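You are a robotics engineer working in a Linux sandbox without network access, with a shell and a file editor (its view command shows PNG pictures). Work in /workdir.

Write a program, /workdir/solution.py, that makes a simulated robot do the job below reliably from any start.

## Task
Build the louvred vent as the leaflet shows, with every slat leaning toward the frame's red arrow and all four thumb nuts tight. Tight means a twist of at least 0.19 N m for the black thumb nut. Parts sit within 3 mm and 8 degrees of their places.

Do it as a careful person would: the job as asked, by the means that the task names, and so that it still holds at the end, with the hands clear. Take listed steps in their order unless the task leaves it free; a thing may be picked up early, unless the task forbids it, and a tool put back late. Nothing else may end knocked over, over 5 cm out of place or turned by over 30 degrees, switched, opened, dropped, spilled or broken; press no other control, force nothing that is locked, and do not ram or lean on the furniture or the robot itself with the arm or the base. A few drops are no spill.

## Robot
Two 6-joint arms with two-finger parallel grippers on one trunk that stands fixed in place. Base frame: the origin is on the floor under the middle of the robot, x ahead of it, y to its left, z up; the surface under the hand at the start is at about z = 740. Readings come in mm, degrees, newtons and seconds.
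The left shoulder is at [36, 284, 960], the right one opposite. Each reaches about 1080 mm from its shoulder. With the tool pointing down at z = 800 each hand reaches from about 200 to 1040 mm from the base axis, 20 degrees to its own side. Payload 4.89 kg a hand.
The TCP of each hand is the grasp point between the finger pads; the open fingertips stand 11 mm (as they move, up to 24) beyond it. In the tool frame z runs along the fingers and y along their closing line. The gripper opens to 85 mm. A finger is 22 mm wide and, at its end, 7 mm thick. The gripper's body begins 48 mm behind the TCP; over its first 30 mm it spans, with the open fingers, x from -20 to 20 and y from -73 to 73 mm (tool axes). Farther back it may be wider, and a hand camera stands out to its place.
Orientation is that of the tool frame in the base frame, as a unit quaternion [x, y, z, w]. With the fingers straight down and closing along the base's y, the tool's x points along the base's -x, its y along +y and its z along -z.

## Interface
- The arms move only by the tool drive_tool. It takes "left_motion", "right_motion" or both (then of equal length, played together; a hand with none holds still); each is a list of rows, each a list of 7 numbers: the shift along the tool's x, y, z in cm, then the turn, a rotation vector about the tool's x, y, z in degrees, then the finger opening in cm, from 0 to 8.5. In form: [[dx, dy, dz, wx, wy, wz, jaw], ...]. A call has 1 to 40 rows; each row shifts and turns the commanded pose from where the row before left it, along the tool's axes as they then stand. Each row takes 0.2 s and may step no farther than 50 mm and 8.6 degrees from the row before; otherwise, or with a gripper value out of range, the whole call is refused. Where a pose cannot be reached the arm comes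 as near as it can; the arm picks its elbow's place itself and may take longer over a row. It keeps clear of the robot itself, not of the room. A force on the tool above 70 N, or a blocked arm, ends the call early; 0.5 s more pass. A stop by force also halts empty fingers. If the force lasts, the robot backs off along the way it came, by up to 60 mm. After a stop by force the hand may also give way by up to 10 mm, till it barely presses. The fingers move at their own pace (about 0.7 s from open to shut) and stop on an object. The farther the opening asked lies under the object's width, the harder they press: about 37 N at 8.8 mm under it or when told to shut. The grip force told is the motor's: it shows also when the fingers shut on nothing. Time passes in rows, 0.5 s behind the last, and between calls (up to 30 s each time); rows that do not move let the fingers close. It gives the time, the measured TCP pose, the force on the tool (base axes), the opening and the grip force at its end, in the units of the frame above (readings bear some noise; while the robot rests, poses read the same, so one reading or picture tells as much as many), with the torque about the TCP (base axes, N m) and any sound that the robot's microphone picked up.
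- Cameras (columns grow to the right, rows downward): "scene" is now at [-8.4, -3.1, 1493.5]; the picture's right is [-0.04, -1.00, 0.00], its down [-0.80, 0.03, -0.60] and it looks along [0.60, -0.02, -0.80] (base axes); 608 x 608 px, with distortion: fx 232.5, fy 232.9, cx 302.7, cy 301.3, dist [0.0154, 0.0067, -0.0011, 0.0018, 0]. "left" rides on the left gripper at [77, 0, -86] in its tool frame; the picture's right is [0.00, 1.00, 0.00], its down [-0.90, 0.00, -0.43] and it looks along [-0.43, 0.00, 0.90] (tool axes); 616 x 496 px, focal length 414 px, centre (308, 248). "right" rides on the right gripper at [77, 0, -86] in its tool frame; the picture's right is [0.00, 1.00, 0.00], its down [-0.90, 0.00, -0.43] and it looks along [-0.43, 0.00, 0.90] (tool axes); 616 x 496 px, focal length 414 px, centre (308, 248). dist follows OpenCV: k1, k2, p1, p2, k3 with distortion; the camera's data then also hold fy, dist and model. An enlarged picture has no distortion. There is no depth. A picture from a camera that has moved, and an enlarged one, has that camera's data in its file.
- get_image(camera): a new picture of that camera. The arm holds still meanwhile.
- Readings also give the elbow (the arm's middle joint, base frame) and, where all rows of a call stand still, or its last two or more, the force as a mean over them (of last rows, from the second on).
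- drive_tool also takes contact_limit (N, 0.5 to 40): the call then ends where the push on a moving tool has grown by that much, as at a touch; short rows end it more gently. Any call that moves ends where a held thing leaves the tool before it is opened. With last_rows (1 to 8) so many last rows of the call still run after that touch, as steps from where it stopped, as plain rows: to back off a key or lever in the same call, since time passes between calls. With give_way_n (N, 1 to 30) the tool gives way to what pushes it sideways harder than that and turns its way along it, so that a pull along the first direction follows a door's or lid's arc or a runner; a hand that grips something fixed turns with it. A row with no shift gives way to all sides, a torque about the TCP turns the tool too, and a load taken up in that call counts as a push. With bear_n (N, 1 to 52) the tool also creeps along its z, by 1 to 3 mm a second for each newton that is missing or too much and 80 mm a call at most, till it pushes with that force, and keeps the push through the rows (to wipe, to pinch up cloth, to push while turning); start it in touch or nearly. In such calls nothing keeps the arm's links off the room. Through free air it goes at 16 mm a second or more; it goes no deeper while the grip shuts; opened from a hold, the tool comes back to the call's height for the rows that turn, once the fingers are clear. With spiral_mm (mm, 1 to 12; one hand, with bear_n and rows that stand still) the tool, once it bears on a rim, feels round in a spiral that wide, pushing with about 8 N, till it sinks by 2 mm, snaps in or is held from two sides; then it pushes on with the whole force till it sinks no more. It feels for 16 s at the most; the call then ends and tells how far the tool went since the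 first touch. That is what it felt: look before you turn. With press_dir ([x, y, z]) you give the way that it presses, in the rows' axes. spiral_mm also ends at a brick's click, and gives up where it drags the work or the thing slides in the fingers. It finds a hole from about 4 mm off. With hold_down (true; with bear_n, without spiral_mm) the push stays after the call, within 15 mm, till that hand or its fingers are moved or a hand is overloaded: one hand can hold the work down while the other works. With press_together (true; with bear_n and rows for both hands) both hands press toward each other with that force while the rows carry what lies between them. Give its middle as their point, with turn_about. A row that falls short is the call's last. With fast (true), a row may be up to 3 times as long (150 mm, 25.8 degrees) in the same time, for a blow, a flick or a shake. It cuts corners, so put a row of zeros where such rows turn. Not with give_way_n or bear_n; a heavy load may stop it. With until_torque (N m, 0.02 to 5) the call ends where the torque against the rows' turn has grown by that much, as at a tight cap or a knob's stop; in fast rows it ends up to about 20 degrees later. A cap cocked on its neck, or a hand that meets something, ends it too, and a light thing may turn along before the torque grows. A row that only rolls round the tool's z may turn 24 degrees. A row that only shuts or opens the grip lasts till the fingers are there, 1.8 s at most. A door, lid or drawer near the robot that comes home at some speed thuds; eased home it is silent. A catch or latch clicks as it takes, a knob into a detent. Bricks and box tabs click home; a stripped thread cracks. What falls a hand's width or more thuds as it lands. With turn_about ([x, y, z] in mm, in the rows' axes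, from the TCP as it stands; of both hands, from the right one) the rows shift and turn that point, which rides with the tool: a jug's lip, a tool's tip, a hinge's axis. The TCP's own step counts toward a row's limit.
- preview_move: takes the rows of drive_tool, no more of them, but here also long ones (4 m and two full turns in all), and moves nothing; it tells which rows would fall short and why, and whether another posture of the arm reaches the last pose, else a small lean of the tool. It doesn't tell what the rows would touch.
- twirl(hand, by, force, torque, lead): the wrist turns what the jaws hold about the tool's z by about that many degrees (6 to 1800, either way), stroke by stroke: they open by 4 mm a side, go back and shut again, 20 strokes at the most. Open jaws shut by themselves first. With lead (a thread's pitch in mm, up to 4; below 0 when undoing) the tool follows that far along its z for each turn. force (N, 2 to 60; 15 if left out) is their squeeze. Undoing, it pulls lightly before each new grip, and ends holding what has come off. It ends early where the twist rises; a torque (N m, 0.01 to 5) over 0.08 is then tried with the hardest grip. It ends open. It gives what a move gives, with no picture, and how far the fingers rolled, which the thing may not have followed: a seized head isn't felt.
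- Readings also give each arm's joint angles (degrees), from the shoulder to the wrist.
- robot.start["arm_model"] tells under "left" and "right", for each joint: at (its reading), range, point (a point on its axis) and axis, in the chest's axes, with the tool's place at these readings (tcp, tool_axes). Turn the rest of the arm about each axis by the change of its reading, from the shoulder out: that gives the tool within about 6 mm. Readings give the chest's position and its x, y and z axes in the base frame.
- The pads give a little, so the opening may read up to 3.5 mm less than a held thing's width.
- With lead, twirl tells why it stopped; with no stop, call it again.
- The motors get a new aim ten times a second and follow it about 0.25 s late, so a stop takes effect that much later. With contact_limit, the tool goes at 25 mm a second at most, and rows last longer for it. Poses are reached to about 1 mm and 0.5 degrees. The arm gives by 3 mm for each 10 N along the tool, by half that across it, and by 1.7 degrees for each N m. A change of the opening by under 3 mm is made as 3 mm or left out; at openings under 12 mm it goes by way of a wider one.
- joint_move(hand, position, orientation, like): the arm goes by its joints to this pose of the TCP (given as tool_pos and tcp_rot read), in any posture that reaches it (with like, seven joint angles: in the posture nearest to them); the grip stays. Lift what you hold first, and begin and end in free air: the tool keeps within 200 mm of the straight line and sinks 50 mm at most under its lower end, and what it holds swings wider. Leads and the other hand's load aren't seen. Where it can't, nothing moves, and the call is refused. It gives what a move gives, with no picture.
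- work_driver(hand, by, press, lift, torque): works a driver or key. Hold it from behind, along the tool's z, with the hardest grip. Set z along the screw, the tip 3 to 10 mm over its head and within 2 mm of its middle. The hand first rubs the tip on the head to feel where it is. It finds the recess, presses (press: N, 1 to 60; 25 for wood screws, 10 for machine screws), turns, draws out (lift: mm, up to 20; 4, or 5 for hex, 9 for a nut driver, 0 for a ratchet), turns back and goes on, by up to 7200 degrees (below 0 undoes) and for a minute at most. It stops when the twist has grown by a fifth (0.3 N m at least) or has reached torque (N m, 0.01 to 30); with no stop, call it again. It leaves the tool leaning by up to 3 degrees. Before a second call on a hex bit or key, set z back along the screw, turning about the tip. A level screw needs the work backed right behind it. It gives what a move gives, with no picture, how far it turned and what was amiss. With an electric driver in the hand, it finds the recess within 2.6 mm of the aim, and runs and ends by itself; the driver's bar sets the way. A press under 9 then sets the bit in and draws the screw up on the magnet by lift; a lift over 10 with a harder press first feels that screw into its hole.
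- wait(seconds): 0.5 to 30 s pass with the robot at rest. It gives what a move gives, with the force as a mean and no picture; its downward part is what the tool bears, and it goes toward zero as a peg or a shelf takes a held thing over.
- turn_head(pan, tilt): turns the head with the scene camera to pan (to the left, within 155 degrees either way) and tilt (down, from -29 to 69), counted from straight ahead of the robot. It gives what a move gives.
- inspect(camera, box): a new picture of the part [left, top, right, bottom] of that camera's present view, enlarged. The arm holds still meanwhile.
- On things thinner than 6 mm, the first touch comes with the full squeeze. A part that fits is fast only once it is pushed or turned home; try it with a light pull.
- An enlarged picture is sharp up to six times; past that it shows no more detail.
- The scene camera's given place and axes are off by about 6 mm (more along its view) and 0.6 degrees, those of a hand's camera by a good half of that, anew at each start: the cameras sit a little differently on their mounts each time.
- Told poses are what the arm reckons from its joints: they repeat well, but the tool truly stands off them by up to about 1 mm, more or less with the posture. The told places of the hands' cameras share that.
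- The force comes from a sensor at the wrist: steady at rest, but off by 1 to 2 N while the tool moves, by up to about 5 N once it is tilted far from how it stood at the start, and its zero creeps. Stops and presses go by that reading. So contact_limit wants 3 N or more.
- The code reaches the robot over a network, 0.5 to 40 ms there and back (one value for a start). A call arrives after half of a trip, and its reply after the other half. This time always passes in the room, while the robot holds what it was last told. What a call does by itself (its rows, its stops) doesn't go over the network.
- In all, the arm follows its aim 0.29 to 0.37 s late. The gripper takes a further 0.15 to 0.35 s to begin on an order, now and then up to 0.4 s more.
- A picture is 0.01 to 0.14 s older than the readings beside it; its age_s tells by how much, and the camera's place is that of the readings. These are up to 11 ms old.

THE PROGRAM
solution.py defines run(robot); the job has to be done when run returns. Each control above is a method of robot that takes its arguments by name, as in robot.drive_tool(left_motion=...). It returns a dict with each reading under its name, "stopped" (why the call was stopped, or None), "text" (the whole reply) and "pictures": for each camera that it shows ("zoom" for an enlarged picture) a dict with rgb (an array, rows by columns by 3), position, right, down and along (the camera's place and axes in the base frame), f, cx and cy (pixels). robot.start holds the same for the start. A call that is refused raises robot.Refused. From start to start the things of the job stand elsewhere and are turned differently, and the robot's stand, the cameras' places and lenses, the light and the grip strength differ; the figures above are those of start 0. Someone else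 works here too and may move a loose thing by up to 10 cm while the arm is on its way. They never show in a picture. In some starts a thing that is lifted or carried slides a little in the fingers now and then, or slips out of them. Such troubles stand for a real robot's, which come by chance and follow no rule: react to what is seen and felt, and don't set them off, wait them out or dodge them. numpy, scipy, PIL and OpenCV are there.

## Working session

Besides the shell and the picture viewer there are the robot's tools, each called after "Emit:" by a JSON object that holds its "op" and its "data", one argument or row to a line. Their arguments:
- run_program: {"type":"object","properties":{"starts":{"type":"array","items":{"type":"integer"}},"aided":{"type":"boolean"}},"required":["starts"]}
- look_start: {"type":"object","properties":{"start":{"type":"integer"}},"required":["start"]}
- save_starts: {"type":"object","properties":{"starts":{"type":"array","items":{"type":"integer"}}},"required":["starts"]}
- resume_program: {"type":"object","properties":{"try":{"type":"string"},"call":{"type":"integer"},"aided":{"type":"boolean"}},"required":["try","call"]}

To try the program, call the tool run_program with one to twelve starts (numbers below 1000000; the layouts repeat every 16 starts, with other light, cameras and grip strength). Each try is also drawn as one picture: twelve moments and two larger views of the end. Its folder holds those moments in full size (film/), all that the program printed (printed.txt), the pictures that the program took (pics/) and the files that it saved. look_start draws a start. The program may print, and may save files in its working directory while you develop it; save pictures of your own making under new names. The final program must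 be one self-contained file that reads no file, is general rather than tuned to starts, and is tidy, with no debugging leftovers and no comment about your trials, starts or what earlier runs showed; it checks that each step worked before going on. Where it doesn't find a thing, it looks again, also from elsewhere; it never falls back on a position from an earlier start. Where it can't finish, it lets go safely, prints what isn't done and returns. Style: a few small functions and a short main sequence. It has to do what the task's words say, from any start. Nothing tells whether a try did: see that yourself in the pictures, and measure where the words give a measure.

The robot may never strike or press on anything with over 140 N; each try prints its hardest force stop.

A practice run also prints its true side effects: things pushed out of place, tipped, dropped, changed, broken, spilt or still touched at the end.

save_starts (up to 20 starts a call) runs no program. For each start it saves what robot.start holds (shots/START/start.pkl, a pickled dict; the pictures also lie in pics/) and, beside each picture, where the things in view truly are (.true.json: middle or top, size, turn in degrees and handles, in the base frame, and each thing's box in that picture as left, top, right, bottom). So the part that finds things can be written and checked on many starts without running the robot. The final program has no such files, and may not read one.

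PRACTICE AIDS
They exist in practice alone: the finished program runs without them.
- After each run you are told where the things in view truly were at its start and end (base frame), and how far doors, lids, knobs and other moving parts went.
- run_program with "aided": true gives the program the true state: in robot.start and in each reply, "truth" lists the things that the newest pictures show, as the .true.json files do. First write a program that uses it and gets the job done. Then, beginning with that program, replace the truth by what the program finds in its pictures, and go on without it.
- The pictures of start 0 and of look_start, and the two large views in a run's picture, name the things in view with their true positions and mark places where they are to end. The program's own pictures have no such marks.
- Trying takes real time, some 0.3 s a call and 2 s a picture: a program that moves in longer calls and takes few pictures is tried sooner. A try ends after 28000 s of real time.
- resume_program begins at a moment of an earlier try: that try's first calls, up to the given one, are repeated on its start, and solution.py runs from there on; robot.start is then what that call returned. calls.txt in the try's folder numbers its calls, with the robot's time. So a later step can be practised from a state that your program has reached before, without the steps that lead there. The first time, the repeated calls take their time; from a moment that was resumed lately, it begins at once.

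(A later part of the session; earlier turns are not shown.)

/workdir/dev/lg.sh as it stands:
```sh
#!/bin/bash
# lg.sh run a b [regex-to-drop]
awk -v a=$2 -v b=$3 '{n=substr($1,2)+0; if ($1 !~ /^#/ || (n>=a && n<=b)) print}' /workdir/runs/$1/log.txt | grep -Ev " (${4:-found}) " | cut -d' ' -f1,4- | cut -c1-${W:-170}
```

```bash
cd /workdir/dev; W=230 ./lg.sh 028_start404 175 300 'found|overview|survey|frame|calibrated|=====|last look|hold|lowered|lifted|PRINT|inspect' | sed 's/(true[^)]*)//' | awk '!(/plan/ && ++k%2==1)' | cut -c1-170; echo;  W=230 ./lg.sh 028_start400 375 610 'found|overview|survey|frame|calibrated|=====|last look|hold|lowered|lifted|PRINT|inspect|seat' | sed 's/(true[^)]*)//' | awk '!(/plan/ && ++k%2==1)' | cut -c1-170; cd ..; python - <<'E'
import cv2,numpy as np,glob
def f(r,n,tag):
    L=[x for x in sorted(glob.glob(f'/workdir/runs/{r}/v*_{tag}.jpg')) if int(x.split('/v')[-1][:4])<=n]; return cv2.imread(L[-1])[:,:616]
cv2.imwrite('/workdir/tmp/a31.png',np.vstack([np.hstack([f('028_start404',201,'inspect'),f('028_start404',201,'last')]),np.hstack([f('028_start400',392,'inspect'),f('028_start400',568,'inspect')])]))
E
```

```text
#181 look for slat [711.8   5.9 744.6] yaw 171.6 tilt -117.1 pitch -0.5  0.93
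#194 plan 95.62 [slat [712.2   5.7 744.5] yaw 171.5 tilt -116.6 pitch 0.1  right [60.    6.15 38.11] [ 0.  0. -1.] [2 16 4.00 True]]
#200 stopped [687.  -50.9 780.7] [-0.5  0.6  1. ] 16.5 the force on the tool changed
#200 at grip [  0.36  -0.2  -13.93] [-0.5  0.6  1. ]
#214 plan 97.92 [slat [711.9   5.5 744.2] yaw 171.6 tilt -116.7 pitch -0.0  left [58.47 -6.15 50.85] [-0.03 -0.21 -0.98] [2 16 9.00 True]]
#219 stopped [707.   76.4 773.6] [-0.6  0.3 -0.3] 16.5 the force on the tool changed
#219 at grip [ 0.06 -0.92 -6.89] [-0.6  0.3 -0.3]
#233 plan 104.05 [slat [712.2   5.6 744.5] yaw 171.5 tilt -116.5 pitch 0.2  right [54.2   6.15 63.56] [ 0.06  0.4  -0.91] [2 16 14.00 True]]
#239 stopped [683.6 -72.1 779.9] [0.2 0.6 0.7] 16.5 the force on the tool changed
#239 at grip [  0.16  -0.58 -13.88] [0.2 0.6 0.7]
#253 plan 139.77 [slat [711.7   5.5 744.2] yaw 171.6 tilt -116.7 pitch -0.1  left [58.47 -6.15 50.85] [-0.03 -0.21 -0.98] [2 16 9.00 True]]
#259 stopped [706.8  75.8 773.8] [-0.3  0.3  0.7] 15.9 the force on the tool changed 
#259 at grip [ 0.79 -0.77 -7.08] [-0.3  0.3  0.7]
#273 plan 134.94 [slat [712.1   5.7 744.8] yaw 171.5 tilt -116.3 pitch 0.2  right [60.    6.15 38.11] [ 0.  0. -1.] [2 16 4.00 True]]
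#278 stopped [687.6 -51.  776.5] [0.6 0.8 0.2] 15.9 the force on the tool changed
#278 at grip [ 0.55  0.34 -9.54] [0.6 0.8 0.2]
#292 plan 144.56 [slat [711.7   5.5 744.2] yaw 171.7 tilt -116.6 pitch -0.2  right [54.2   6.15 63.56] [ 0.06  0.4  -0.91] [2 16 14.00 True]]
#298 stopped [685.4 -69.8 774.6] [0.9 0.1 1.6] 16.5 the force on the tool changed
#298 at grip [ 0.87  0.49 -8.84] [0.9 0.1 1.6]

#375 lowered, short by -0.61 [-2.9  2.   8.6] [-0.12 -0.09  0.01]
#386 plan 41.37 [slat [733.9  62.8 744.9] yaw 84.6 tilt 65.9 pitch -0.0 m0.76  right [64.29 -6.15 23.46] [ 0.21 -0.02 -0.98] [2 16 9.00 True]]
#391 stopped [663.3  54.7 773.4] [0.3 3.3 1.7] 15.3 the force on the tool changed
#391 at grip [-0.06 -1.67 -7.62] [0.3 3.3 1.7]
#405 plan 54.62 [slat [762.4  90.3 757.1] yaw -81.0 tilt 97.9 pitch -0.3  left [-15.    -3.45  24.69] [-0.07  0.42 -0.91] [42 53 7.03 False]]
#411 at grip [ 0.09 -0.39  0.23] [-1.   1.  -0.2]
#412 gripped 0.0 [-1.3  0.8  7.9]
#427 plan 55.27 [slat [763.3  88.7 756.8] yaw -80.2 tilt 98.0 pitch 0.0  left [-30.    -3.54  24.74] [-0.07  0.42 -0.9 ] [42 49 8.84 False]]
#432 at grip [-0.59  0.43 -0.53] [-0.7  0.8  0.4]
#433 gripped 0.0 [ 0.7 -0.6  4.7]
#448 plan 135.39 [slat [733.9  62.6 744.4] yaw 84.8 tilt 64.8 pitch 0.0 m0.76  right [60.39 -6.15 50.68] [ 0.59 -0.05 -0.81] [2 16 18.00 True]]
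#454 stopped [648.1  53.9 774.4] [ 1.1  1.4 -0.1] 16.0 the force on the tool changed
#454 at grip [  0.66   0.28 -11.17] [ 1.1  1.4 -0.1]
#468 plan 174.88 [slat [734.   62.7 744.4] yaw 84.7 tilt 65.0 pitch 0.2 m0.76  right [60.39 -6.15 50.68] [ 0.59 -0.05 -0.81] [2 16 18.00 True]]
#474 stopped [650.5  54.2 771.4] [0.7 1.3 1. ] 15.6 the force on the tool changed
#474 at grip [ 0.72 -0.18 -7.41] [0.7 1.3 1. ]
#488 plan 61.62 [slat [763.6  90.1 756.9] yaw -81.9 tilt 98.0 pitch -0.1  left [64.   -6.15 38.11] [ 0.  0. -1.] [2 20 3.00 True]]
#493 at grip [-0.43  0.26 -0.54] [-1.4  1.4  0.3]
#494 gripped 13.3 [-1.2 -1.6  2.3]
#495 set down slat [570.    0.  745.6] yaw 0.0 tilt 80.0 pitch 0.0 [ 0.31 -0.   -0.95]
#496 FORCED DROP slat 17 18 [ -74.05 -159.4    61.32]
#504 look for slat [564.2  -4.5 744.1] yaw 4.8 tilt 65.2 pitch 0.2  0.93
#517 plan 2.89 [slat [564.2  -4.3 744.2] yaw 4.7 tilt 65.6 pitch 0.1  right [60.   -6.15 10.11] [ 0.  0. -1.] [2 20 2.00 True]]
#522 at grip [-0.28  0.63 -0.66] [0.4 0.5 1.3]
#523 gripped 2.0 [-0.3  0.1  3.2]
#529 stopped [ 776.7 -146.3  786.5] [-0.1  0.   2.1] 2.0 the force on the tool changed
#530 lowered, short by -0.71 [-1.6 -0.6  7.5] [-0.04  0.04  0.1 ]
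#540 plan 43.94 [slat [734.1  62.8 744.7] yaw 84.7 tilt 66.4 pitch 0.1 m0.76  left [68.2   6.15 24.29] [-0.21  0.02 -0.98] [2 16 10.00 True]]
#546 stopped [807.3  39.5 779.3] [-1.1  2.   0.5] 16.0 the force on the tool changed 
#546 at grip [ -0.56  -0.14 -13.76] [-1.1  2.   0.5]
#560 plan 160.96 [slat [734.   62.5 744.9] yaw 84.7 tilt 66.4 pitch -0.0 m0.76  right [64.29 -6.15 23.46] [ 0.21 -0.02 -0.98] [2 16 9.00 True]]
#567 stopped [663.3  53.6 773.6] [0.9 1.1 1.8] 16.0 the force on the tool changed
#567 at grip [ 0.07 -0.71 -7.79] [0.9 1.1 1.8]
#581 plan 200.38 [slat [734.1  62.6 744.8] yaw 84.7 tilt 66.3 pitch 0.1 m0.76  right [64.29 -6.15 23.46] [ 0.21 -0.02 -0.98] [2 16 9.00 True]]
#586 stopped [663.4  53.2 773.7] [-0.1  2.   2. ] 16.0 the force on the tool changed
#586 at grip [-0.24 -0.4  -7.96] [-0.1  2.   2. ]
#600 plan 241.12 [slat [734.   62.6 744.8] yaw 84.7 tilt 66.4 pitch -0.0 m0.76  right [64.29 -6.15 23.46] [ 0.21 -0.02 -0.98] [2 16 9.00 True]]
#605 stopped [662.8  53.6 773.9] [-0.1 -0.1  1.6] 16.3 the force on the tool changed
#605 at grip [-0.62 -0.73 -8.25] [-0.1 -0.1  1.6]
```

View /workdir/tmp/a31.png

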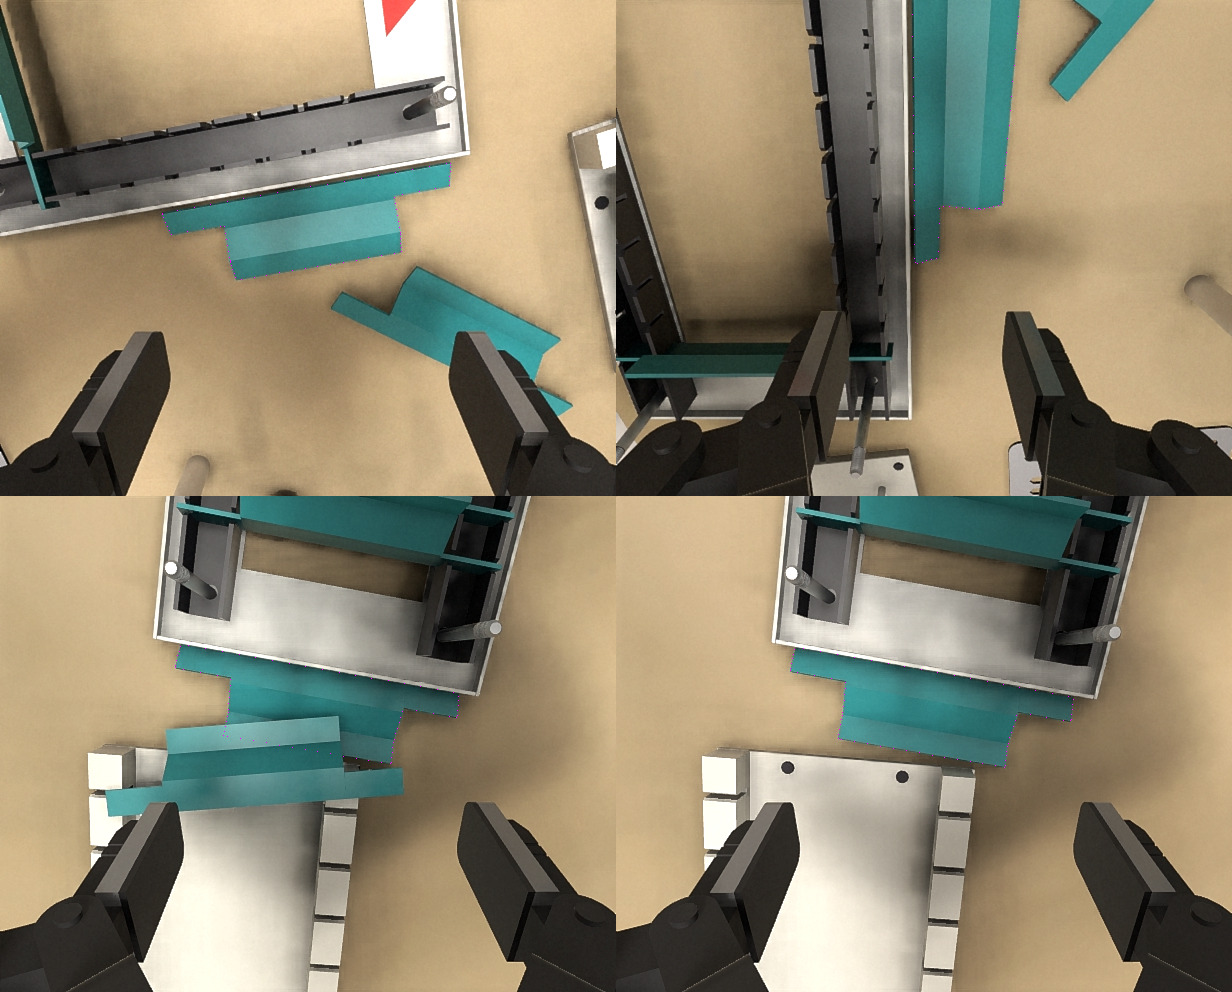

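```bash
cd /workdir/dev && ls x*.py; W=230 ./lg.sh 028_start300 100 122 'found|overview|survey|frame|calibrated|=====|last look|hold|lifted|PRINT|at grip|plan' | cut -c1-150; echo; W=230 ./lg.sh 028_start300 415 514 'found|overview|survey|frame|calibrated|=====|last look|hold|lifted|PRINT|at grip|plan|stopped' | cut -c1-150; echo;  W=230 ./lg.sh 028_start503 380 446 'found|overview|survey|frame|calibrated|=====|last look|hold|lifted|PRINT|at grip|stopped' | cut -c1-200; echo;  W=230 ./lg.sh 028_start505 345 470 'found|overview|survey|calibrated|=====|last look|lifted|at grip|stopped|plan' | cut -c1-130; cd ..; python - <<'E'
import cv2,numpy as np,glob
def f(r,n,tag):
    L=[x for x in sorted(glob.glob(f'/workdir/runs/{r}/v*_{tag}.jpg')) if int(x.split('/v')[-1][:4])<=n]; return cv2.imread(L[-1])[:,:616]
cv2.imwrite('/workdir/tmp/a31.png',np.vstack([np.hstack([f('028_start500',515,'lookfor'),f('028_start505',585,'lookfor')]),np.hstack([f('028_start503',431,'inspect'),f('028_start505',400,'hold')])]))
E
```

```text
x1.py
x2.py
x3.py
#103 inspect comb [666.2 239.5 749.5] yaw 6.6 tilt -0.8 pitch -0.2 (true [-0.2 -0.5  0.5] y-83 t0) 0.73
#109 gripped 22.1 [-0.6  0.4  0.2]
#111 FORCED DROP comb 10 17 [ -19.57 -174.89  100.37]
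#119 look for comb [669.9 139.7 749.4] yaw 139.0 tilt -0.1 pitch 0.1 (true [0.1 0.3 0.6] y-131 t0) 0.79

#419 gripped 19.7 [0.1 1.1 0.9]
#420 set down comb [610.  240.  754.9] yaw 0.0 tilt 48.0 pitch 0.0 [ 0.67  0.03 -0.74]
#427 look for comb [671.8 -82.8 757.5] yaw 130.1 tilt 89.0 pitch 1.1 (true [ 0.2 -0.2 -0.5] y40 t87) 0.69
#440 inspect comb [672.4 -83.5 756.7] yaw -49.8 tilt 88.7 pitch -1.7 (true [-0.4  0.5  0.3] y40 t87) 0.73
#446 gripped 19.7 [-0.6  0.6  0.3]
#447 set down comb [610.  240.  754.9] yaw 0.0 tilt 48.0 pitch 0.0 [ 0.67  0.03 -0.74]
#452 lowered, short by -3.67 [ 0.8  2.7 -0.5] [-0.47  0.04 -0.17]
#468 inspect comb [624.8 241.1 750.3] yaw 0.5 tilt 89.9 pitch -0.1 (true [ 0.2 -0.1  0.7] y91 t90) 0.77
#474 gripped 19.7 [-0.8 -0.3  0.6]
#475 set down comb [570.  200.  754.9] yaw 0.0 tilt 48.0 pitch 0.0 [ 0.67 -0.   -0.74]
#481 lowered, short by -4.23 [ 1.1 -0.5  1.6] [ 0.11 -0.02  0.16]
#497 inspect comb [583.1 199.8 750.6] yaw -0.5 tilt 89.8 pitch -0.1 (true [-0.1  0.2  0.4] y90 t90) 0.78
#503 gripped 19.7 [-0.4 -0.7  0.7]
#504 set down comb [ 770.  -160.   754.9] yaw -90.0 tilt 48.0 pitch 0.0 [ 0.   -0.67 -0.74]
#510 lowered, short by -2.44 [-1.  -1.2 -0.4] [ 0.22 -0.05  0.16]
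#514 end

#382 gripped 13.7 [-0.2  0.3  0.8]
#384 FORCED DROP sleeve 6 18 [  2.64 -89.03 113.22]
#392 look for sleeve [ 519.2 -143.3  745.8] yaw 16.0 tilt 89.9 pitch 0.0 (true [0.8 1.3 0.2] y106 t90) 0.77
#401 plan 0.04 [sleeve [ 486.  -220.1  762.7] yaw -0.1 tilt 0.2 pitch 0.0 m0.88 (true [1.  1.1 0.3] y66 t0) right [ 0.05 -0.   29.29] [ 0.  0. -1.] [14 25 0.00 False]]
#405 inspect sleeve [ 486.2 -219.8  763.5] yaw -0.1 tilt 0.3 pitch 0.1 (true [ 0.8  0.8 -0.5] y66 t0) 0.88
#405 plan 0.05 [sleeve [ 486.2 -219.8  763.5] yaw -0.1 tilt 0.3 pitch 0.1 m0.88 (true [ 0.8  0.8 -0.5] y66 t0) right [ 0.07  0.   29.29] [-0. -0. -1.] [14 25 0.01 False]]
#411 gripped 14.0 [-0.1  0.2  0.6]
#418 lowered, short by 45.89 [-0.9  0.2  5.4] [-0.1   0.    0.01]
#419 spiral -0.21 [ 0.  -0.4  1.8]
#425 seat [-0.36  0.41  0.27] [-0.19  0.08  0.  ] 0.77 sleeve [ 697.3 -232.1  767.2] yaw -88.4 tilt 0.1 pitch -0.2 (true [ 0.7  1.1 -0.2] y-171 t0)
#425 plan 20.81 [sleeve [ 519.1 -143.3  745.8] yaw 16.1 tilt 89.9 pitch 0.0 (true [0.9 1.3 0.2] y106 t90) left [ 2.58  0.   30.95] [ 0.78  0.22 -0.59] [14 25 12.95 False]]
#430 inspect sleeve [ 519.8 -141.9  746.3] yaw 16.3 tilt 89.9 pitch 0.0 (true [ 0.2 -0.1 -0.3] y106 t90) 0.91
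#430 plan 20.77 [sleeve [ 519.8 -141.9  746.3] yaw 16.3 tilt 89.9 pitch 0.0 (true [ 0.2 -0.1 -0.3] y106 t90) left [ 2.94  0.   30.69] [ 0.78  0.23 -0.59] [14 25 12.86 False]]
#440 plan 20.77 [sleeve [ 518.9 -143.3  746.3] yaw 16.3 tilt 89.9 pitch 0.0 (true [ 1.1  1.3 -0.3] y106 t90) left [ 2.94  0.   30.69] [ 0.78  0.23 -0.59] [14 25 12.86 False]]
#444 inspect sleeve [ 519.8 -142.   746.2] yaw 16.6 tilt 89.8 pitch 0.0 (true [ 0.2 -0.  -0.2] y106 t90) 0.91
#444 plan 20.80 [sleeve [ 519.8 -142.   746.2] yaw 16.6 tilt 89.8 pitch 0.0 (true [ 0.2 -0.  -0.2] y106 t90) left [ 2.91 -0.   30.72] [ 0.78  0.23 -0.59] [14 25 12.87 False]]

#346 FORCED DROP sleeve 16 20 [ 78.6   19.19 112.86]
#348 PRINT Looking again: the sleeve has slipped out
#354 look for sleeve [ 682.4 -210.4  793.3] yaw 77.7 tilt 21.2 pitch 3.7 (true [ 1.6  7.4 -2.3] y111 t3) 0.65
#367 inspect sleeve [ 682.3 -210.1  792.1] yaw 74.6 tilt 19.7 pitch 3.8 (true [ 1.7  7.1 -1.1] y111 t3) 0.67
#373 gripped 14.1 [ 1.2  0.6 -0.6]
#376 hold -0.0 0.1 -1.9 -0.2 -0.0 0.0 0.25 0.33 TRUE [-5.4 -0.  -0.4] tilt 14 height 49
#376 frame 0.2 -0.0 -0.0 -0.0 0.0 -0.0 0.67 frame [ 665.6 -132.7  740. ] yaw -91.4 tilt 0.0 pitch -0.0 (true [-0.6  0.7 -0. ] y-91
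#380 lowered, short by 37.96 [-0.2  6.8  4.5] [ 0.12 -0.02  0.  ]
#381 spiral 11.96 [-0.2  0.9 -0.4]
#383 hold -0.0 0.9 -7.5 0.8 0.0 -0.0 0.22 0.32 TRUE [-6.7 -1.   7.1] tilt 15 height 49
#383 frame 0.0 -0.1 -0.0 -0.0 0.0 -0.0 0.62 frame [ 665.5 -132.7  740. ] yaw -91.4 tilt 0.0 pitch -0.0 (true [-0.5  0.7 -0. ] y-91
#385 hold -0.0 0.3 -1.2 0.7 -0.0 -0.0 0.34 0.49 TRUE [-7.5 -1.1  7.8] tilt 22 height 50
#385 frame 0.0 0.2 -0.0 -0.0 0.0 -0.0 0.65 frame [ 665.8 -132.7  740. ] yaw -91.5 tilt 0.0 pitch -0.0 (true [-0.8  0.7 -0. ] y-91 
#389 lowered, short by 42.35 [-0.2  7.   5. ] [ 0.06 -0.09 -0.01]
#390 spiral 22.25 [-0.1  1.   1.4]
#392 hold -0.5 -0.0 -3.4 0.2 13.6 0.0 0.33 0.41 TRUE [-6.6 -1.4 11.4] tilt 19 height 50
#392 frame 0.0 -0.0 -0.0 -0.0 0.0 -0.0 0.61 frame [ 665.7 -132.7  740. ] yaw -91.5 tilt 0.0 pitch -0.0 (true [-0.7  0.7 -0. ] y-91
#394 hold 0.0 -0.4 4.5 0.4 -6.0 -0.0 0.41 0.45 TRUE [-6.6 -0.2  7. ] tilt 36 height 48
#394 frame -0.1 -0.0 0.0 -0.0 -0.0 0.0 0.77 frame [ 665.7 -132.6  740. ] yaw -91.5 tilt 0.0 pitch -0.0 (true [-0.7  0.6 -0. ] y-91
#398 lowered, short by 46.84 [0.4 5.3 3.6] [ 0.13 -0.03  0.01]
#399 spiral 35.94 [-0.4  1.2  0.9]
#401 hold 0.5 -0.4 5.8 0.6 13.2 -0.0 0.24 0.46 TRUE [-7.9 -0.7  0.6] tilt 29 height 49
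#401 frame 0.2 -0.3 0.0 -0.0 -0.0 -0.0 0.69 frame [ 665.4 -132.8  740. ] yaw -91.5 tilt 0.0 pitch -0.0 (true [-0.4  0.8 -0. ] y-91
#403 hold -0.9 -0.3 -0.3 0.1 19.2 -0.0 0.27 0.53 TRUE [-9.3 -0.7  1.7] tilt 43 height 46
#403 frame 0.0 -0.0 -0.0 0.0 0.0 0.0 0.77 frame [ 665.4 -132.9  740. ] yaw -91.5 tilt 0.0 pitch -0.0 (true [-0.4  0.9 -0. ] y-91 t
#405 hold -0.1 -0.2 -8.5 0.1 6.7 -0.0 0.11 0.65 TRUE [-10.8  -0.2  10.3] tilt 63 height 38
#405 frame -0.0 0.1 -0.0 -0.0 0.0 -0.0 0.57 frame [ 665.5 -132.9  740. ] yaw -91.5 tilt 0.0 pitch -0.0 (true [-0.5  0.9 -0. ] y-91
#407 hold -0.0 -0.4 4.7 0.4 -0.0 -0.1 0.32 0.59 TRUE [-9.7  0.8  6.4] tilt 69 height 34
#407 frame -0.1 0.2 0.0 0.0 -0.0 -0.0 0.52 frame [ 665.7 -132.8  740. ] yaw -91.5 tilt 0.0 pitch -0.0 (true [-0.7  0.8 -0. ] y-91 
#412 lowered, short by 35.34 [-2.1  0.4  4.5] [-0.08 -0.23 -0.13]
#413 spiral 35.94 [1.4 3.9 6.4]
#415 hold -0.0 0.0 -0.9 0.1 -0.0 -0.0 0.52 0.60 TRUE [-10.1   0.4   6.1] tilt 69 height 34
#415 frame 0.1 -0.1 -0.0 0.0 0.0 -0.0 0.52 frame [ 665.6 -132.9  740. ] yaw -91.5 tilt 0.0 pitch -0.0 (true [-0.6  0.9 -0. ] y-91 
#420 lowered, short by 36.33 [-2.3  0.6  4.5] [-0.09 -0.25 -0.17]
#421 spiral 35.43 [-3.8  2.   5.6]
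#423 hold 0.0 -0.3 -1.4 -0.0 -0.0 -0.0 0.38 0.41 TRUE [-9.9  1.2  7.9] tilt 69 height 34
#423 frame 0.1 -0.0 -0.0 -0.0 0.0 -0.0 0.52 frame [ 665.6 -133.   740. ] yaw -91.5 tilt 0.0 pitch -0.0 (true [-0.6  1.  -0. ] y-91
#427 lowered, short by 36.94 [-2.   0.9  4.2] [-0.13 -0.21 -0.11]
#428 spiral 37.24 [0.8 6.8 8.9]
#429 PRINT Looking again: the sleeve does not go in
#438 set down sleeve [530.  40. 747.] yaw -135.0 tilt -90.0 pitch 0.0 [-0.51 -0.45 -0.74]
#441 lowered, short by 23.65 [1.  0.9 1.5] [-0.21  0.26 -0.04]
#457 inspect sleeve [ 540.3 -270.4  762.3] yaw -0.2 tilt 0.1 pitch 0.0 (true [-0.3  0.4  0.7] y4 t0) 0.90
#464 gripped 13.7 [-0.1  0.9  0.6]
#467 hold 0.0 0.0 -1.4 0.3 -0.0 -0.0 0.36 0.80 TRUE [-0.7  0.7  0.3] tilt 1 height 46
#467 frame -0.1 -0.0 -0.0 -0.0 -0.0 -0.0 0.67 frame [ 665.6 -132.9  740. ] yaw -91.5 tilt 0.0 pitch -0.0 (true [-0.6  0.9 -0. ] y-
```

View /workdir/tmp/a31.png

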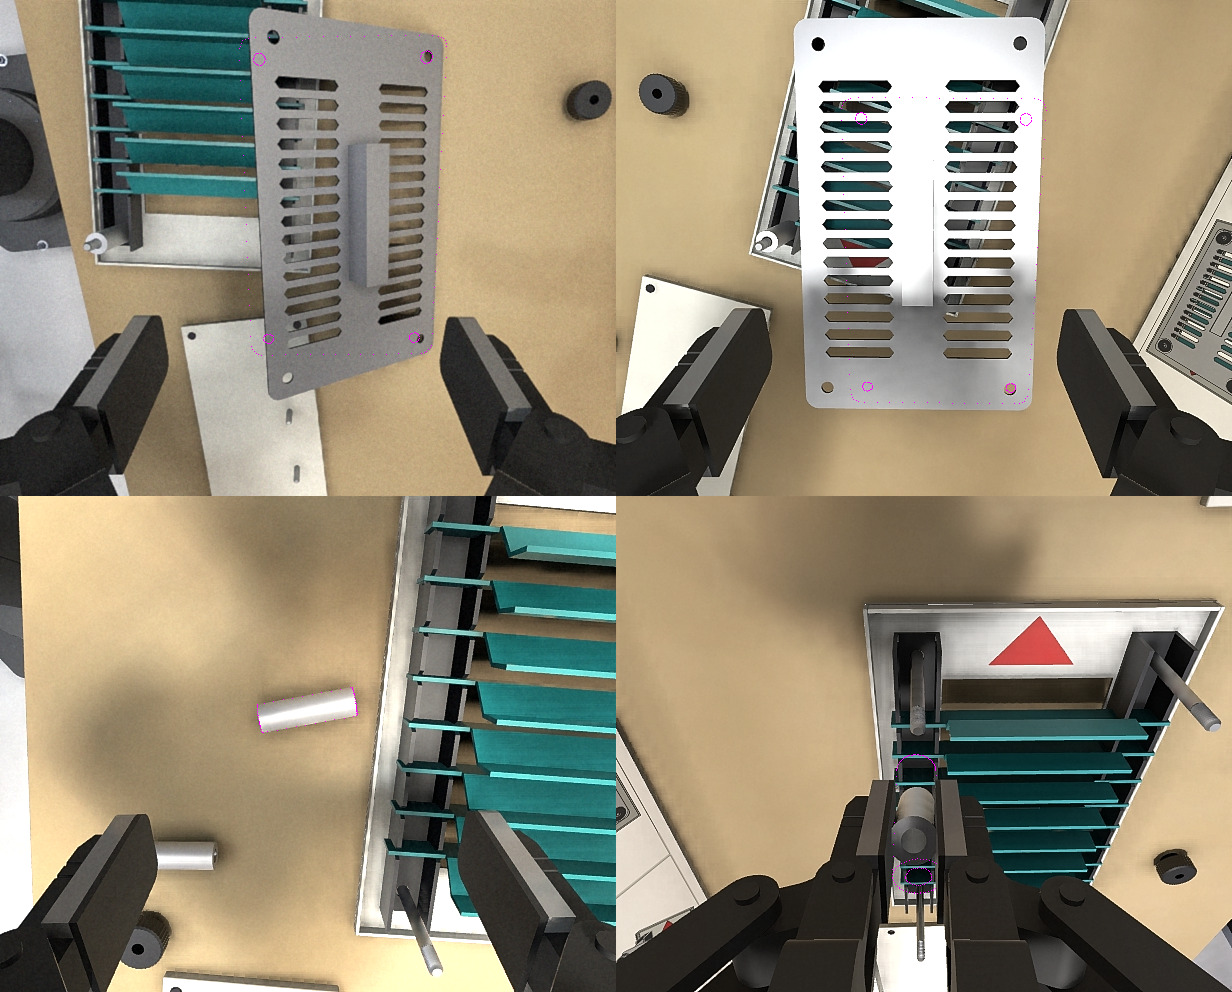

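```bash
cd /workdir/dev && cat x3.py; W=230 ./lg.sh 028_start300 120 312 'found|overview|survey|frame|calibrated|=====|lifted|PRINT|at grip|plan|stopped' | grep -Ev "look for.* 0\.[0-4][0-9]$" | cut -c1-130; ./lg.sh 028_start300 50 95 | grep -E "FORCED|look for"; cat ../runs/021*/log.txt ../runs/028*/log.txt | awk '/=====/{s=$5} $4=="hold"{print s,$12}' | sort -k1,1 -k2n | awk '{if($1!=p){printf "\n%s:",$1;n=0;p=$1} if(n++<22) printf " %s",$2}'
```

```text
# ---- dev: sleeve wiggle and torque experiment
STEPS = [s for s in STEPS if s[0] is not SLAT][:-2]
def wiggle(arm, press):
    square = [(1, 0), (0, 1), (-1, 0), (-1, 0), (0, -1), (0, -1), (1, 0), (1, 0), (0, 1), (-1, 0)]
    arm.drive([shift(*(x, y, 0) @ arm.pose[:3, :3]) for x, y in square], bear_n=press, press_dir=arm.downward)
_insert = insert
def insert(bench, arm, seat):
    shape, use = arm.load.shape, HANDLING[arm.load.shape]
    if shape is SLEEVE:
        travel(bench, arm, shift(z=use.entry + 22) @ bench.frame.pose @ seat @ inv(arm.hold))
        for k, nudge in enumerate([(1, 0), (-1, 0), (0, 1), (0, -1)]):
            line_up(bench, arm, seat, use.entry + 22)
            over, place = arm.pose, bench.frame.pose @ shift(*nudge) @ seat; end = tool_for(shape, place, arm.hold)[2, 3]
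            short = lower(arm, shift(z=use.entry + 5) @ place @ inv(arm.hold), end, use.press)
            if 8 < short < 54:
                p = arm.pose
                if (k + len(bench.built(SLEEVE))) % 2:
                    arm.grip(0, rows=5, bear_n=6, spiral_mm=1.5, press_dir=arm.downward); how = 'spiral ' + ' | '.join(l for l in DEV['calls'][-1][2]['text'].split('\n') if not l.startswith(('left', 'right', 'chest', 'head')))
                else:
                    wiggle(arm, 4); how = 'wiggle'
                log('EXP', how, (arm.pose - p)[:3, 3], arm.force, 'short', arm.pose[2, 3] - end)
                if arm.pose[2, 3] - end > 3: lower(arm, arm.pose, end, use.press)
            arm.move(shift(z=over[2, 3] - arm.pose[2, 3]) @ arm.pose, step=5)
    _insert(bench, arm, seat)
def _yaws(bench, arm, nut):
    arm.view(); out = {}
    for t in DEV['truth']:
        if 'frame' in t['name'] or 'guard' in t['name'] or 'nut' in t['name'] and norm(t['centre'] - nut.pose[:3, 3]) < 20: out[t['name'][-5:]] = t['yaw'], t['centre']
    return out
_tighten = tighten
def tighten(bench, nut):
    _tighten(bench, nut)
    arm, tool = upright_grip(bench, *nut, nut)
    arm.jaw = 50; travel(bench, arm, shift(z=40) @ tool); reach_down(arm, tool, 36)
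    rep = arm.read(bench.robot.wait(seconds=.5)); log('EXP open', arm.torque, _yaws(bench, arm, nut))
    arm.grip(0); rep = arm.read(bench.robot.wait(seconds=.5)); y0 = lean_and_yaw(arm.pose)[1]
    log('EXP shut', arm.torque, arm.force, rep[arm.side + '_grasp_force'])
    for step in (2, 2, 4, 4, 8):
        arm.drive([turn(z=step / 2)] * 2); ts = [arm.torque[2]]
        for _ in range(3): arm.read(bench.robot.wait(seconds=.5)); ts.append(arm.torque[2])
        log('EXP turned', wrapped(y0 - lean_and_yaw(arm.pose)[1]), ts, arm.force, _yaws(bench, arm, nut))
        if abs(np.mean(ts)) > .33: break
    let_go(arm, 14)
def undone(bench): return [] if sum(n.tight for n in bench.built(NUT)) == 2 else ['x'] * (len(empty_seats(bench)) + 1)
#132 inspect comb [670.  139.7 749.4] yaw 139.0 tilt 0.1 pitch -0.0 (true [0.  0.3 0.6] y-131 t0) 0.79
#134 last look comb [670.  139.9 749.5] yaw 139.0 tilt 0.2 pitch 0.0 (true [0.  0.1 0.5] y-131 t0) 0.76
#138 gripped 22.1 [ 0.2 -0.8  0.1]
#141 hold -0.0 -0.0 0.0 0.0 -0.0 -0.1 0.84 0.84 TRUE [ 0.1  0.1 -1. ] tilt 0 height 20
#146 lowered, short by -0.75 [-2.6  1.   6.8] [ 0.04  0.07 -0.03]
#152 seat [-0.13 -0.14 -0.68] [ 0.07 -0.16  0.08] 0.83 comb [665.8  22.8 751.4] yaw -84.3 tilt -0.2 pitch 0.1 (true [0.2 0.2 0.6] 
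#169 look for comb [667.7  19.1 775.1] yaw 95.8 tilt 166.1 pitch 0.9 (true [ -1.7   3.9 -23.1] y6 t0) 0.59
#190 look for comb [865.7 255.2 749.9] yaw 0.1 tilt -9.7 pitch 0.1 0.52
#245 look for comb [656.2  16.2 775.4] yaw -83.6 tilt -128.6 pitch -2.4 (true [  9.8   6.8 -23.4] y6 t0) 0.50
#300 inspect comb [665.3  23.6 766.2] yaw 95.8 tilt 88.1 pitch 4.1 (true [  0.7  -0.6 -14.2] y6 t0) 0.62
#302 last look comb [666.1  23.3 765.8] yaw 95.9 tilt 85.9 pitch 4.2 (true [ -0.1  -0.3 -13.8] y6 t0) 0.71
#306 gripped 0.0 [-0.2 -0.1  0.7]
#53 FORCED DROP comb 5 16 [ -29.74 -270.82  100.36]
#61 look for comb [666.2 239.3 748.9] yaw 6.7 tilt -0.8 pitch 0.1 (true [-0.2 -0.3  1.1] y-83 t0) 0.85
#82 FORCED DROP comb 10 36 [ -16.6  -307.57  100.7 ]
#90 look for comb [648.  282.4 769.3] yaw 119.0 tilt -1.6 pitch -9.5 (true [-0.  -0.4  0.7] y29 t10) 0.51

comb: 0.69 0.69 0.73 0.74 0.75 0.75 0.75 0.77 0.78 0.79 0.79 0.79 0.80 0.80 0.81 0.81 0.81 0.81 0.81 0.81 0.81 0.82
guard: 0.77 0.82 0.82 0.83 0.84 0.85 0.86 0.87 0.88 0.90 0.94
nut: 0.46 0.50 0.52 0.52 0.52 0.52 0.56 0.56 0.57 0.60 0.62 0.62 0.63 0.63 0.64 0.64 0.65 0.66 0.66 0.67 0.67 0.67
slat: 0.02 0.41 0.50 0.57 0.57 0.60 0.60 0.61 0.61 0.61 0.61 0.61 0.62 0.63 0.64 0.64 0.64 0.64 0.64 0.65 0.65 0.66
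sleeve: 0.32 0.33 0.41 0.41 0.45 0.46 0.49 0.53 0.59 0.60 0.63 0.65 0.67 0.69 0.70 0.70 0.70 0.71 0.72 0.72 0.73 0.73
```

```bash
cd /workdir; ls; wc -l src/*; cat build.sh; ls dev; ls runs | tail -20
```

```text
build.sh
data
dev
mont.py
pics
runs
shots
solution.py
src
start0
tmp
  125 src/00_geometry.py
  128 src/10_shapes.py
  172 src/20_vision.py
  228 src/25_survey.py
  127 src/30_arm.py
  260 src/40_bench.py
  165 src/50_plan.py
  373 src/60_skills.py
 1578 total
#!/bin/bash
# ./build.sh dev [extra.py]  |  ./build.sh final
cd /workdir
if [ "$1" = final ]; then cat src/*.py | grep -v '# dev$' > solution.py
else cat src/*.py $2 dev/hooks.py > solution.py; fi
python -c "import solution" && wc -l solution.py
collect.py
dat.py
e.py
ed.py
hooks.py
lg.sh
lib0.py
lib1.py
r.py
st.py
t1.py
t10.py
t11.py
t12.py
t13.py
t14.py
t15.py
t16.py
t17.py
t18.py
t19.py
t2.py
t20.py
t21.py
t22.py
t23.py
t24.py
t25.py
t26.py
t27.py
t28.py
t29.py
t3.py
t30.py
t31.py
t32.py
t33.py
t34.py
t35.py
t4.py
t5.py
t6.py
t7.py
t8.py
t9.py
util.py
v.py
x1.py
x2.py
x3.py
022_start207
022_start209
022_start211
022_start212
023_start300
023_start301
023_start307
023_start400
023_start401
023_start404
023_start500
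023_start501
023_start503
023_start505
028_start300
028_start400
028_start404
028_start500
028_start503
028_start505
```

```bash
cd /workdir; cat src/00_geometry.py src/10_shapes.py
```

```text
"""Builds the louvred vent: combs, slats, sleeves, guard and thumb nuts, in the leaflet's order.

Lengths are in mm, angles in degrees, poses are 4 x 4 matrices in the base frame.
"""
from collections import Counter
from contextlib import suppress
from functools import cache, cached_property
from itertools import product
from typing import NamedTuple

import cv2
import numpy as np
from numpy.linalg import inv, norm
from scipy.fft import irfft2, next_fast_len, rfft2
from scipy.spatial import ConvexHull
from scipy.spatial.transform import Rotation

cv2.setNumThreads(1)

TABLE = 740
SIDES = (-1, 1)


# ---------------------------------------------------------------- geometry

def shift(x=0, y=0, z=0):
    pose = np.eye(4)
    pose[:3, 3] = x, y, z
    return pose


def turn(x=0, y=0, z=0):
    pose = np.eye(4)
    pose[:3, :3] = cv2.Rodrigues(np.radians([x, y, z]))[0]
    return pose


def turn_of(pose):
    return Rotation.from_matrix(pose[:3, :3]).as_rotvec(degrees=True)


def apply(pose, points):
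    return np.asarray(points) @ pose[:3, :3].T + pose[:3, 3]


def motion(step):
    return shift(*step[:3]) @ turn(*step[3:])


def level(pose):
    """Upright axes at a pose's origin, with y along the heading of the pose's y."""
    return shift(*pose[:3, 3]) @ turn(z=np.degrees(np.arctan2(-pose[0, 1], pose[1, 1])))


def on_table(pose):
    return shift(z=TABLE - pose[2, 3]) @ level(pose)


def apart(one, other):
    """How much two poses differ, a turn counting as the way that it moves a point 30 mm from the middle."""
    return norm((one - other) * (30, 30, 30, 1))


def wrapped(angle):
    return (angle + 180) % 360 - 180


def unit(vectors):
    return vectors / (norm(vectors, axis=-1, keepdims=True) + 1e-9)


class Solid:
    """A convex body: its corners, the planes that bound it and points along its edges."""

    def __init__(self, corners):
        self.corners = np.array(corners, float)
        hull = ConvexHull(self.corners)
        self.planes, self.triangles = np.unique(hull.equations.round(4), axis=0), self.corners[hull.simplices]

    def points(self):
        return np.vstack([np.linspace(a, b, int(norm(b - a) / 3) + 2)
                          for triangle in self.triangles for a, b in zip(triangle, np.roll(triangle, 1, 0))])


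def box(xs, ys, zs):
    return Solid(list(product(xs, ys, zs)))


def prism(outline, zs):
    return Solid([(x, y, z) for x, y in outline for z in zs])


def rod(radius, zs, x=0, y=0, facets=20):
    angles = np.arange(facets) * 2 * np.pi / facets
    return prism(zip(x + radius * np.cos(angles), y + radius * np.sin(angles)), zs)


def hull(*solids):
    return Solid(np.vstack([solid.corners for solid in solids]))


def pierced(solids, eye, points, reach):
    """Which rays from the eye meet a solid within reach times the way to their point."""
    planes = np.vstack([solid.planes for solid in solids]).astype('f4')
    firsts = np.cumsum([0] + [len(solid.planes) for solid in solids[:-1]])
    slope = planes[:, :3] @ (points - eye).T.astype('f4') + np.float32(1e-9)
    way = -(planes[:, :3] @ eye + planes[:, 3]).astype('f4')[:, None] / slope
    enter = np.maximum.reduceat(np.where(slope < 0, way, 0), firsts)
    leave = np.minimum.reduceat(np.where(slope > 0, way, reach), firsts)
    return (np.maximum(enter, 0) < np.minimum(leave, reach)).any(0)


def gap(solids, points):
    """The least distance from the solids to the points; below zero where they overlap."""
    return min((points @ solid.planes[:, :3].T + solid.planes[:, 3]).max(1).min(initial=99) for solid in solids)


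def first(entry):
    return entry[0]


def best(scored):
    return max(scored, key=first)[1]


# ---------------------------------------------------------------- shapes

# Mixes of red, green and blue in which a colour stands out. Metal may stand out either way.
TINTS = {'teal': (-1, .5, .5), 'dark': (-.5, -.4, -.1), 'black': (-1.1, -.3, .75), 'pale': (-1, 0, 1.3), 'red': (1, -1, 0),
         'grey': (-1.2, 0, 1.2), 'bright': (0, .3, .7), 'metal': (-1.3, 0, 1.8)}
STUDS = [(104 * i, 58 * j) for i, j in ((-1, -1), (1, 1), (1, -1), (-1, 1))]
SLOTS = (np.arange(8) - 3.5) * 21


class Shape:
    """A rigid kind of thing. Its body and each mark on it is a tint with convex solids.

    rests lists how it usually lies, as a turn about its y and a height; tumbles lists the turns that it may have
    on top of other things. It looks alike every period degrees.
    """

    def __init__(self, name, body, *marks, rests=((0, 0),), tumbles=(0,), period=180):
        self.name, self.solids, self.period = name, body[1], period
        self.layers = [layer for layer in (body, *marks) if layer[0]]
        self.holes, self.pins = ([solid for tint, solids in marks if tint == kind for solid in solids]
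                                 for kind in ('dark', 'metal'))
        self.rests = [shift(z=TABLE + height) @ turn(y=tilt) for tilt, height in rests]
        self.corners = np.vstack([solid.corners for solid in self.solids])
        self.radius = norm(self.corners, axis=1).max()
        self.odd_rests = [shift(z=lift) @ self.resting(turn(y=tilt)) for lift in (4, 24, 44) for tilt in tumbles]

    def resting(self, attitude):
        return shift(*-attitude[:2, 3], TABLE - self.bottom(attitude)) @ attitude

    def bottom(self, pose):
        return apply(pose, self.corners)[:, 2].min()

    @cached_property
    def points(self):
        points = np.vstack([solid.points() for solid in self.solids + self.pins])
        return points[np.unique((points / 1.5).round(), axis=0, return_index=True)[1]]


def frame_shape():
    """The tray's sides are in the shade, so they are cut away under its white top faces."""
    profile, tray = [(0, 7), (2, 7), (6, 2), (8, 2)], []
    for s in SIDES:
        tray += [box((-124, 124), (45 * s, 76 * s), (1.9, 2)), box((90 * s, 124 * s), (-76, 76), (1.9, 2)),
                 Solid([(i * (130 - inset), s * (82 - inset), z) for i in SIDES for inset, z in profile]),
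                 Solid([(s * (130 - inset), i * (82 - inset), z) for i in SIDES for inset, z in profile])]
    arrow = prism([(124, 0), (98, 22), (98, -22)], (2, 2.3))
    studs = [hull(rod(3, (2, 58), x, y, 10), rod(1.9, (58, 63), x, y, 10)) for x, y in STUDS]
    return Shape('frame', ('bright', tray), ('red', [arrow]), ('metal', studs), period=360)


def comb_shape():
    body = [box((-11, 11), (-116, 116), (-10, -8))]
    for wall in (-11, -9), (9, 11):
        body.append(box(wall, (-116, 116), (-10, -4)))
        for a, b in zip([-116, *(SLOTS + 1.2)], [*(SLOTS - 1.2), 116]):
            top = [(a + 1.7 * (a > -116), 10), (b - 1.7 * (b < 116), 10)]
            body.append(Solid([(x, y, z) for y, z in [*product((a, b), (-5, 8)), *top] for x in wall]))
    return Shape('comb', ('black', body), rests=[(0, 10), (90, 11), (180, 10)], tumbles=(0, 45, 90))


def slat_shape():
    blade = Solid([(6.15 * s + .65 * t, y, 7.4 * s - .55 * t) for s, t, y in product(SIDES, SIDES, (-43.8, 43.8))])
    foot, tab = box((-7, -5.3), (-71.6, 71.6), (-19.8, -7.4)), box((5.3, 7), (-43.8, 43.8), (7.4, 19.8))
    return Shape('slat', ('teal', [foot, blade, tab]), period=360,
                 rests=[(66.4, 3.4), (3, 29), (-113.6, 3.4), (30, 15)], tumbles=range(-180, 180, 30))


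def guard_shape():
    plate = prism([(x * i, y * j) for x, y in ((64, 118), (69.7, 115.7), (72, 110))
                   for i, j in product(SIDES, SIDES)], (0, 2))
    holes = [rod(4, (2, 2.1), y, x) for x, y in STUDS]
    return Shape('guard', ('grey', [plate, box((-9, 9), (-45, 45), (2, 22))]), ('metal', holes))


def rack_shape():
    rails, tops = ([box((50 * s, 66 * s), (-125, 125), (low, 21)) for s in SIDES] for low in (0, 20.9))
    screws = [rod(3.5, (6, 6.1), 30 * i, 119 * j) for i, j in product(SIDES, SIDES)]
    return Shape('rack', (None, [box((-68, 68), (-125, 125), (0, 6)), *rails]), ('bright', tops),
                 ('pale', [box((-50, 50), (-125, 125), (6, 6.1))]), ('dark', screws))


def plate_shape():
    screws = [rod(3.5, (6, 6.1), 42 * i, 102 * j) for i, j in product(SIDES, SIDES)]
    pins = [rod(2.5, (6, 18), 28, y, 10) for y in (-82.5, -27.5, 27.5, 82.5)]
    return Shape('pin plate', ('bright', [box((-50, 50), (-110, 110), (5.9, 6))]), ('dark', screws), ('metal', pins),
                 period=360)


def finger_tip(width):
    """How far the fingertips stand beyond the TCP at an opening."""
    return np.sqrt(57.5 ** 2 - (width / 2 - 5.7) ** 2) - 33.2


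@cache
def pads_shape(width):
    rounded = [(6 + 5 * np.cos(a), 5 * np.sin(a) - 4.5) for a in np.radians(range(0, 91, 30))]
    return Shape('pads', ('dark', [
        Solid([(i * x, s * (width / 2 + y), finger_tip(width) + z)
               for x, z in [(11, -37), *rounded] for i in SIDES for y in (0, 6.7)]) for s in SIDES]))


@cache
def hand_shape(width):
    tip, inner, body = finger_tip(width), width / 2, []
    for s in SIDES:
        body.append(Solid([(x, s * (inner + y), tip - z) for x in (-7.5, 7.5)
                           for y, z in ((6, 6), (11.5, 6), (14, 14), (14, 38), (6, 38))]))
        body.append(Solid([(i * x, s * y, z) for i in SIDES for x, y, z in
                           ((14, inner + 2, tip - 40), (14, inner + 14, tip - 38), (14, inner + 34, tip - 48),
                            (20, 73, -60), (20, 60, -80), (20, inner / 2, -80))]))
    return Shape('hand', ('dark', body))


WRIST = [box((-20, 20), (-45, 45), (-80, -48)), box((-56, 42), (-45, 45), (-170, -78)),
         box((40, 96), (-28, 28), (-130, -70)), rod(65, (-310, -170), facets=8)]
TRAY = box((-130, 130), (-82, 82), (0, 7))
FRAME, COMB, SLAT, GUARD = frame_shape(), comb_shape(), slat_shape(), guard_shape()
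SLEEVE = Shape('sleeve', ('metal', [rod(7, (-23, 23))]), ('metal', [rod(7, (23 * s, 23.1 * s)) for s in SIDES]),
               *2 * [('dark', [rod(3.5, (23 * s, 23.1 * s)) for s in SIDES])],      # its surest mark counts twice
               rests=[(0, 23), (90, 7)], tumbles=(0, 30, 60, 90), period=0)
NUT = Shape('nut', ('black', [hull(rod(12.7, (-2, 7)), rod(11.7, (7, 8))), rod(7, (-8, -2))]),
            ('dark', [rod(3.25, (8 * s, 8.1 * s)) for s in SIDES]),
            rests=[(0, 8), (44, 10.6), (180, 8), (90, 13)], tumbles=(0, 44, 180, 90, 135), period=0)
RACK, PLATE = rack_shape(), plate_shape()
LEAFLET = Shape('leaflet', ('pale', [box((0, 4), (-210, 210), (z, z + 20)) for z in range(0, 320, 20)]),
                rests=[(30, 4)], period=360)
```

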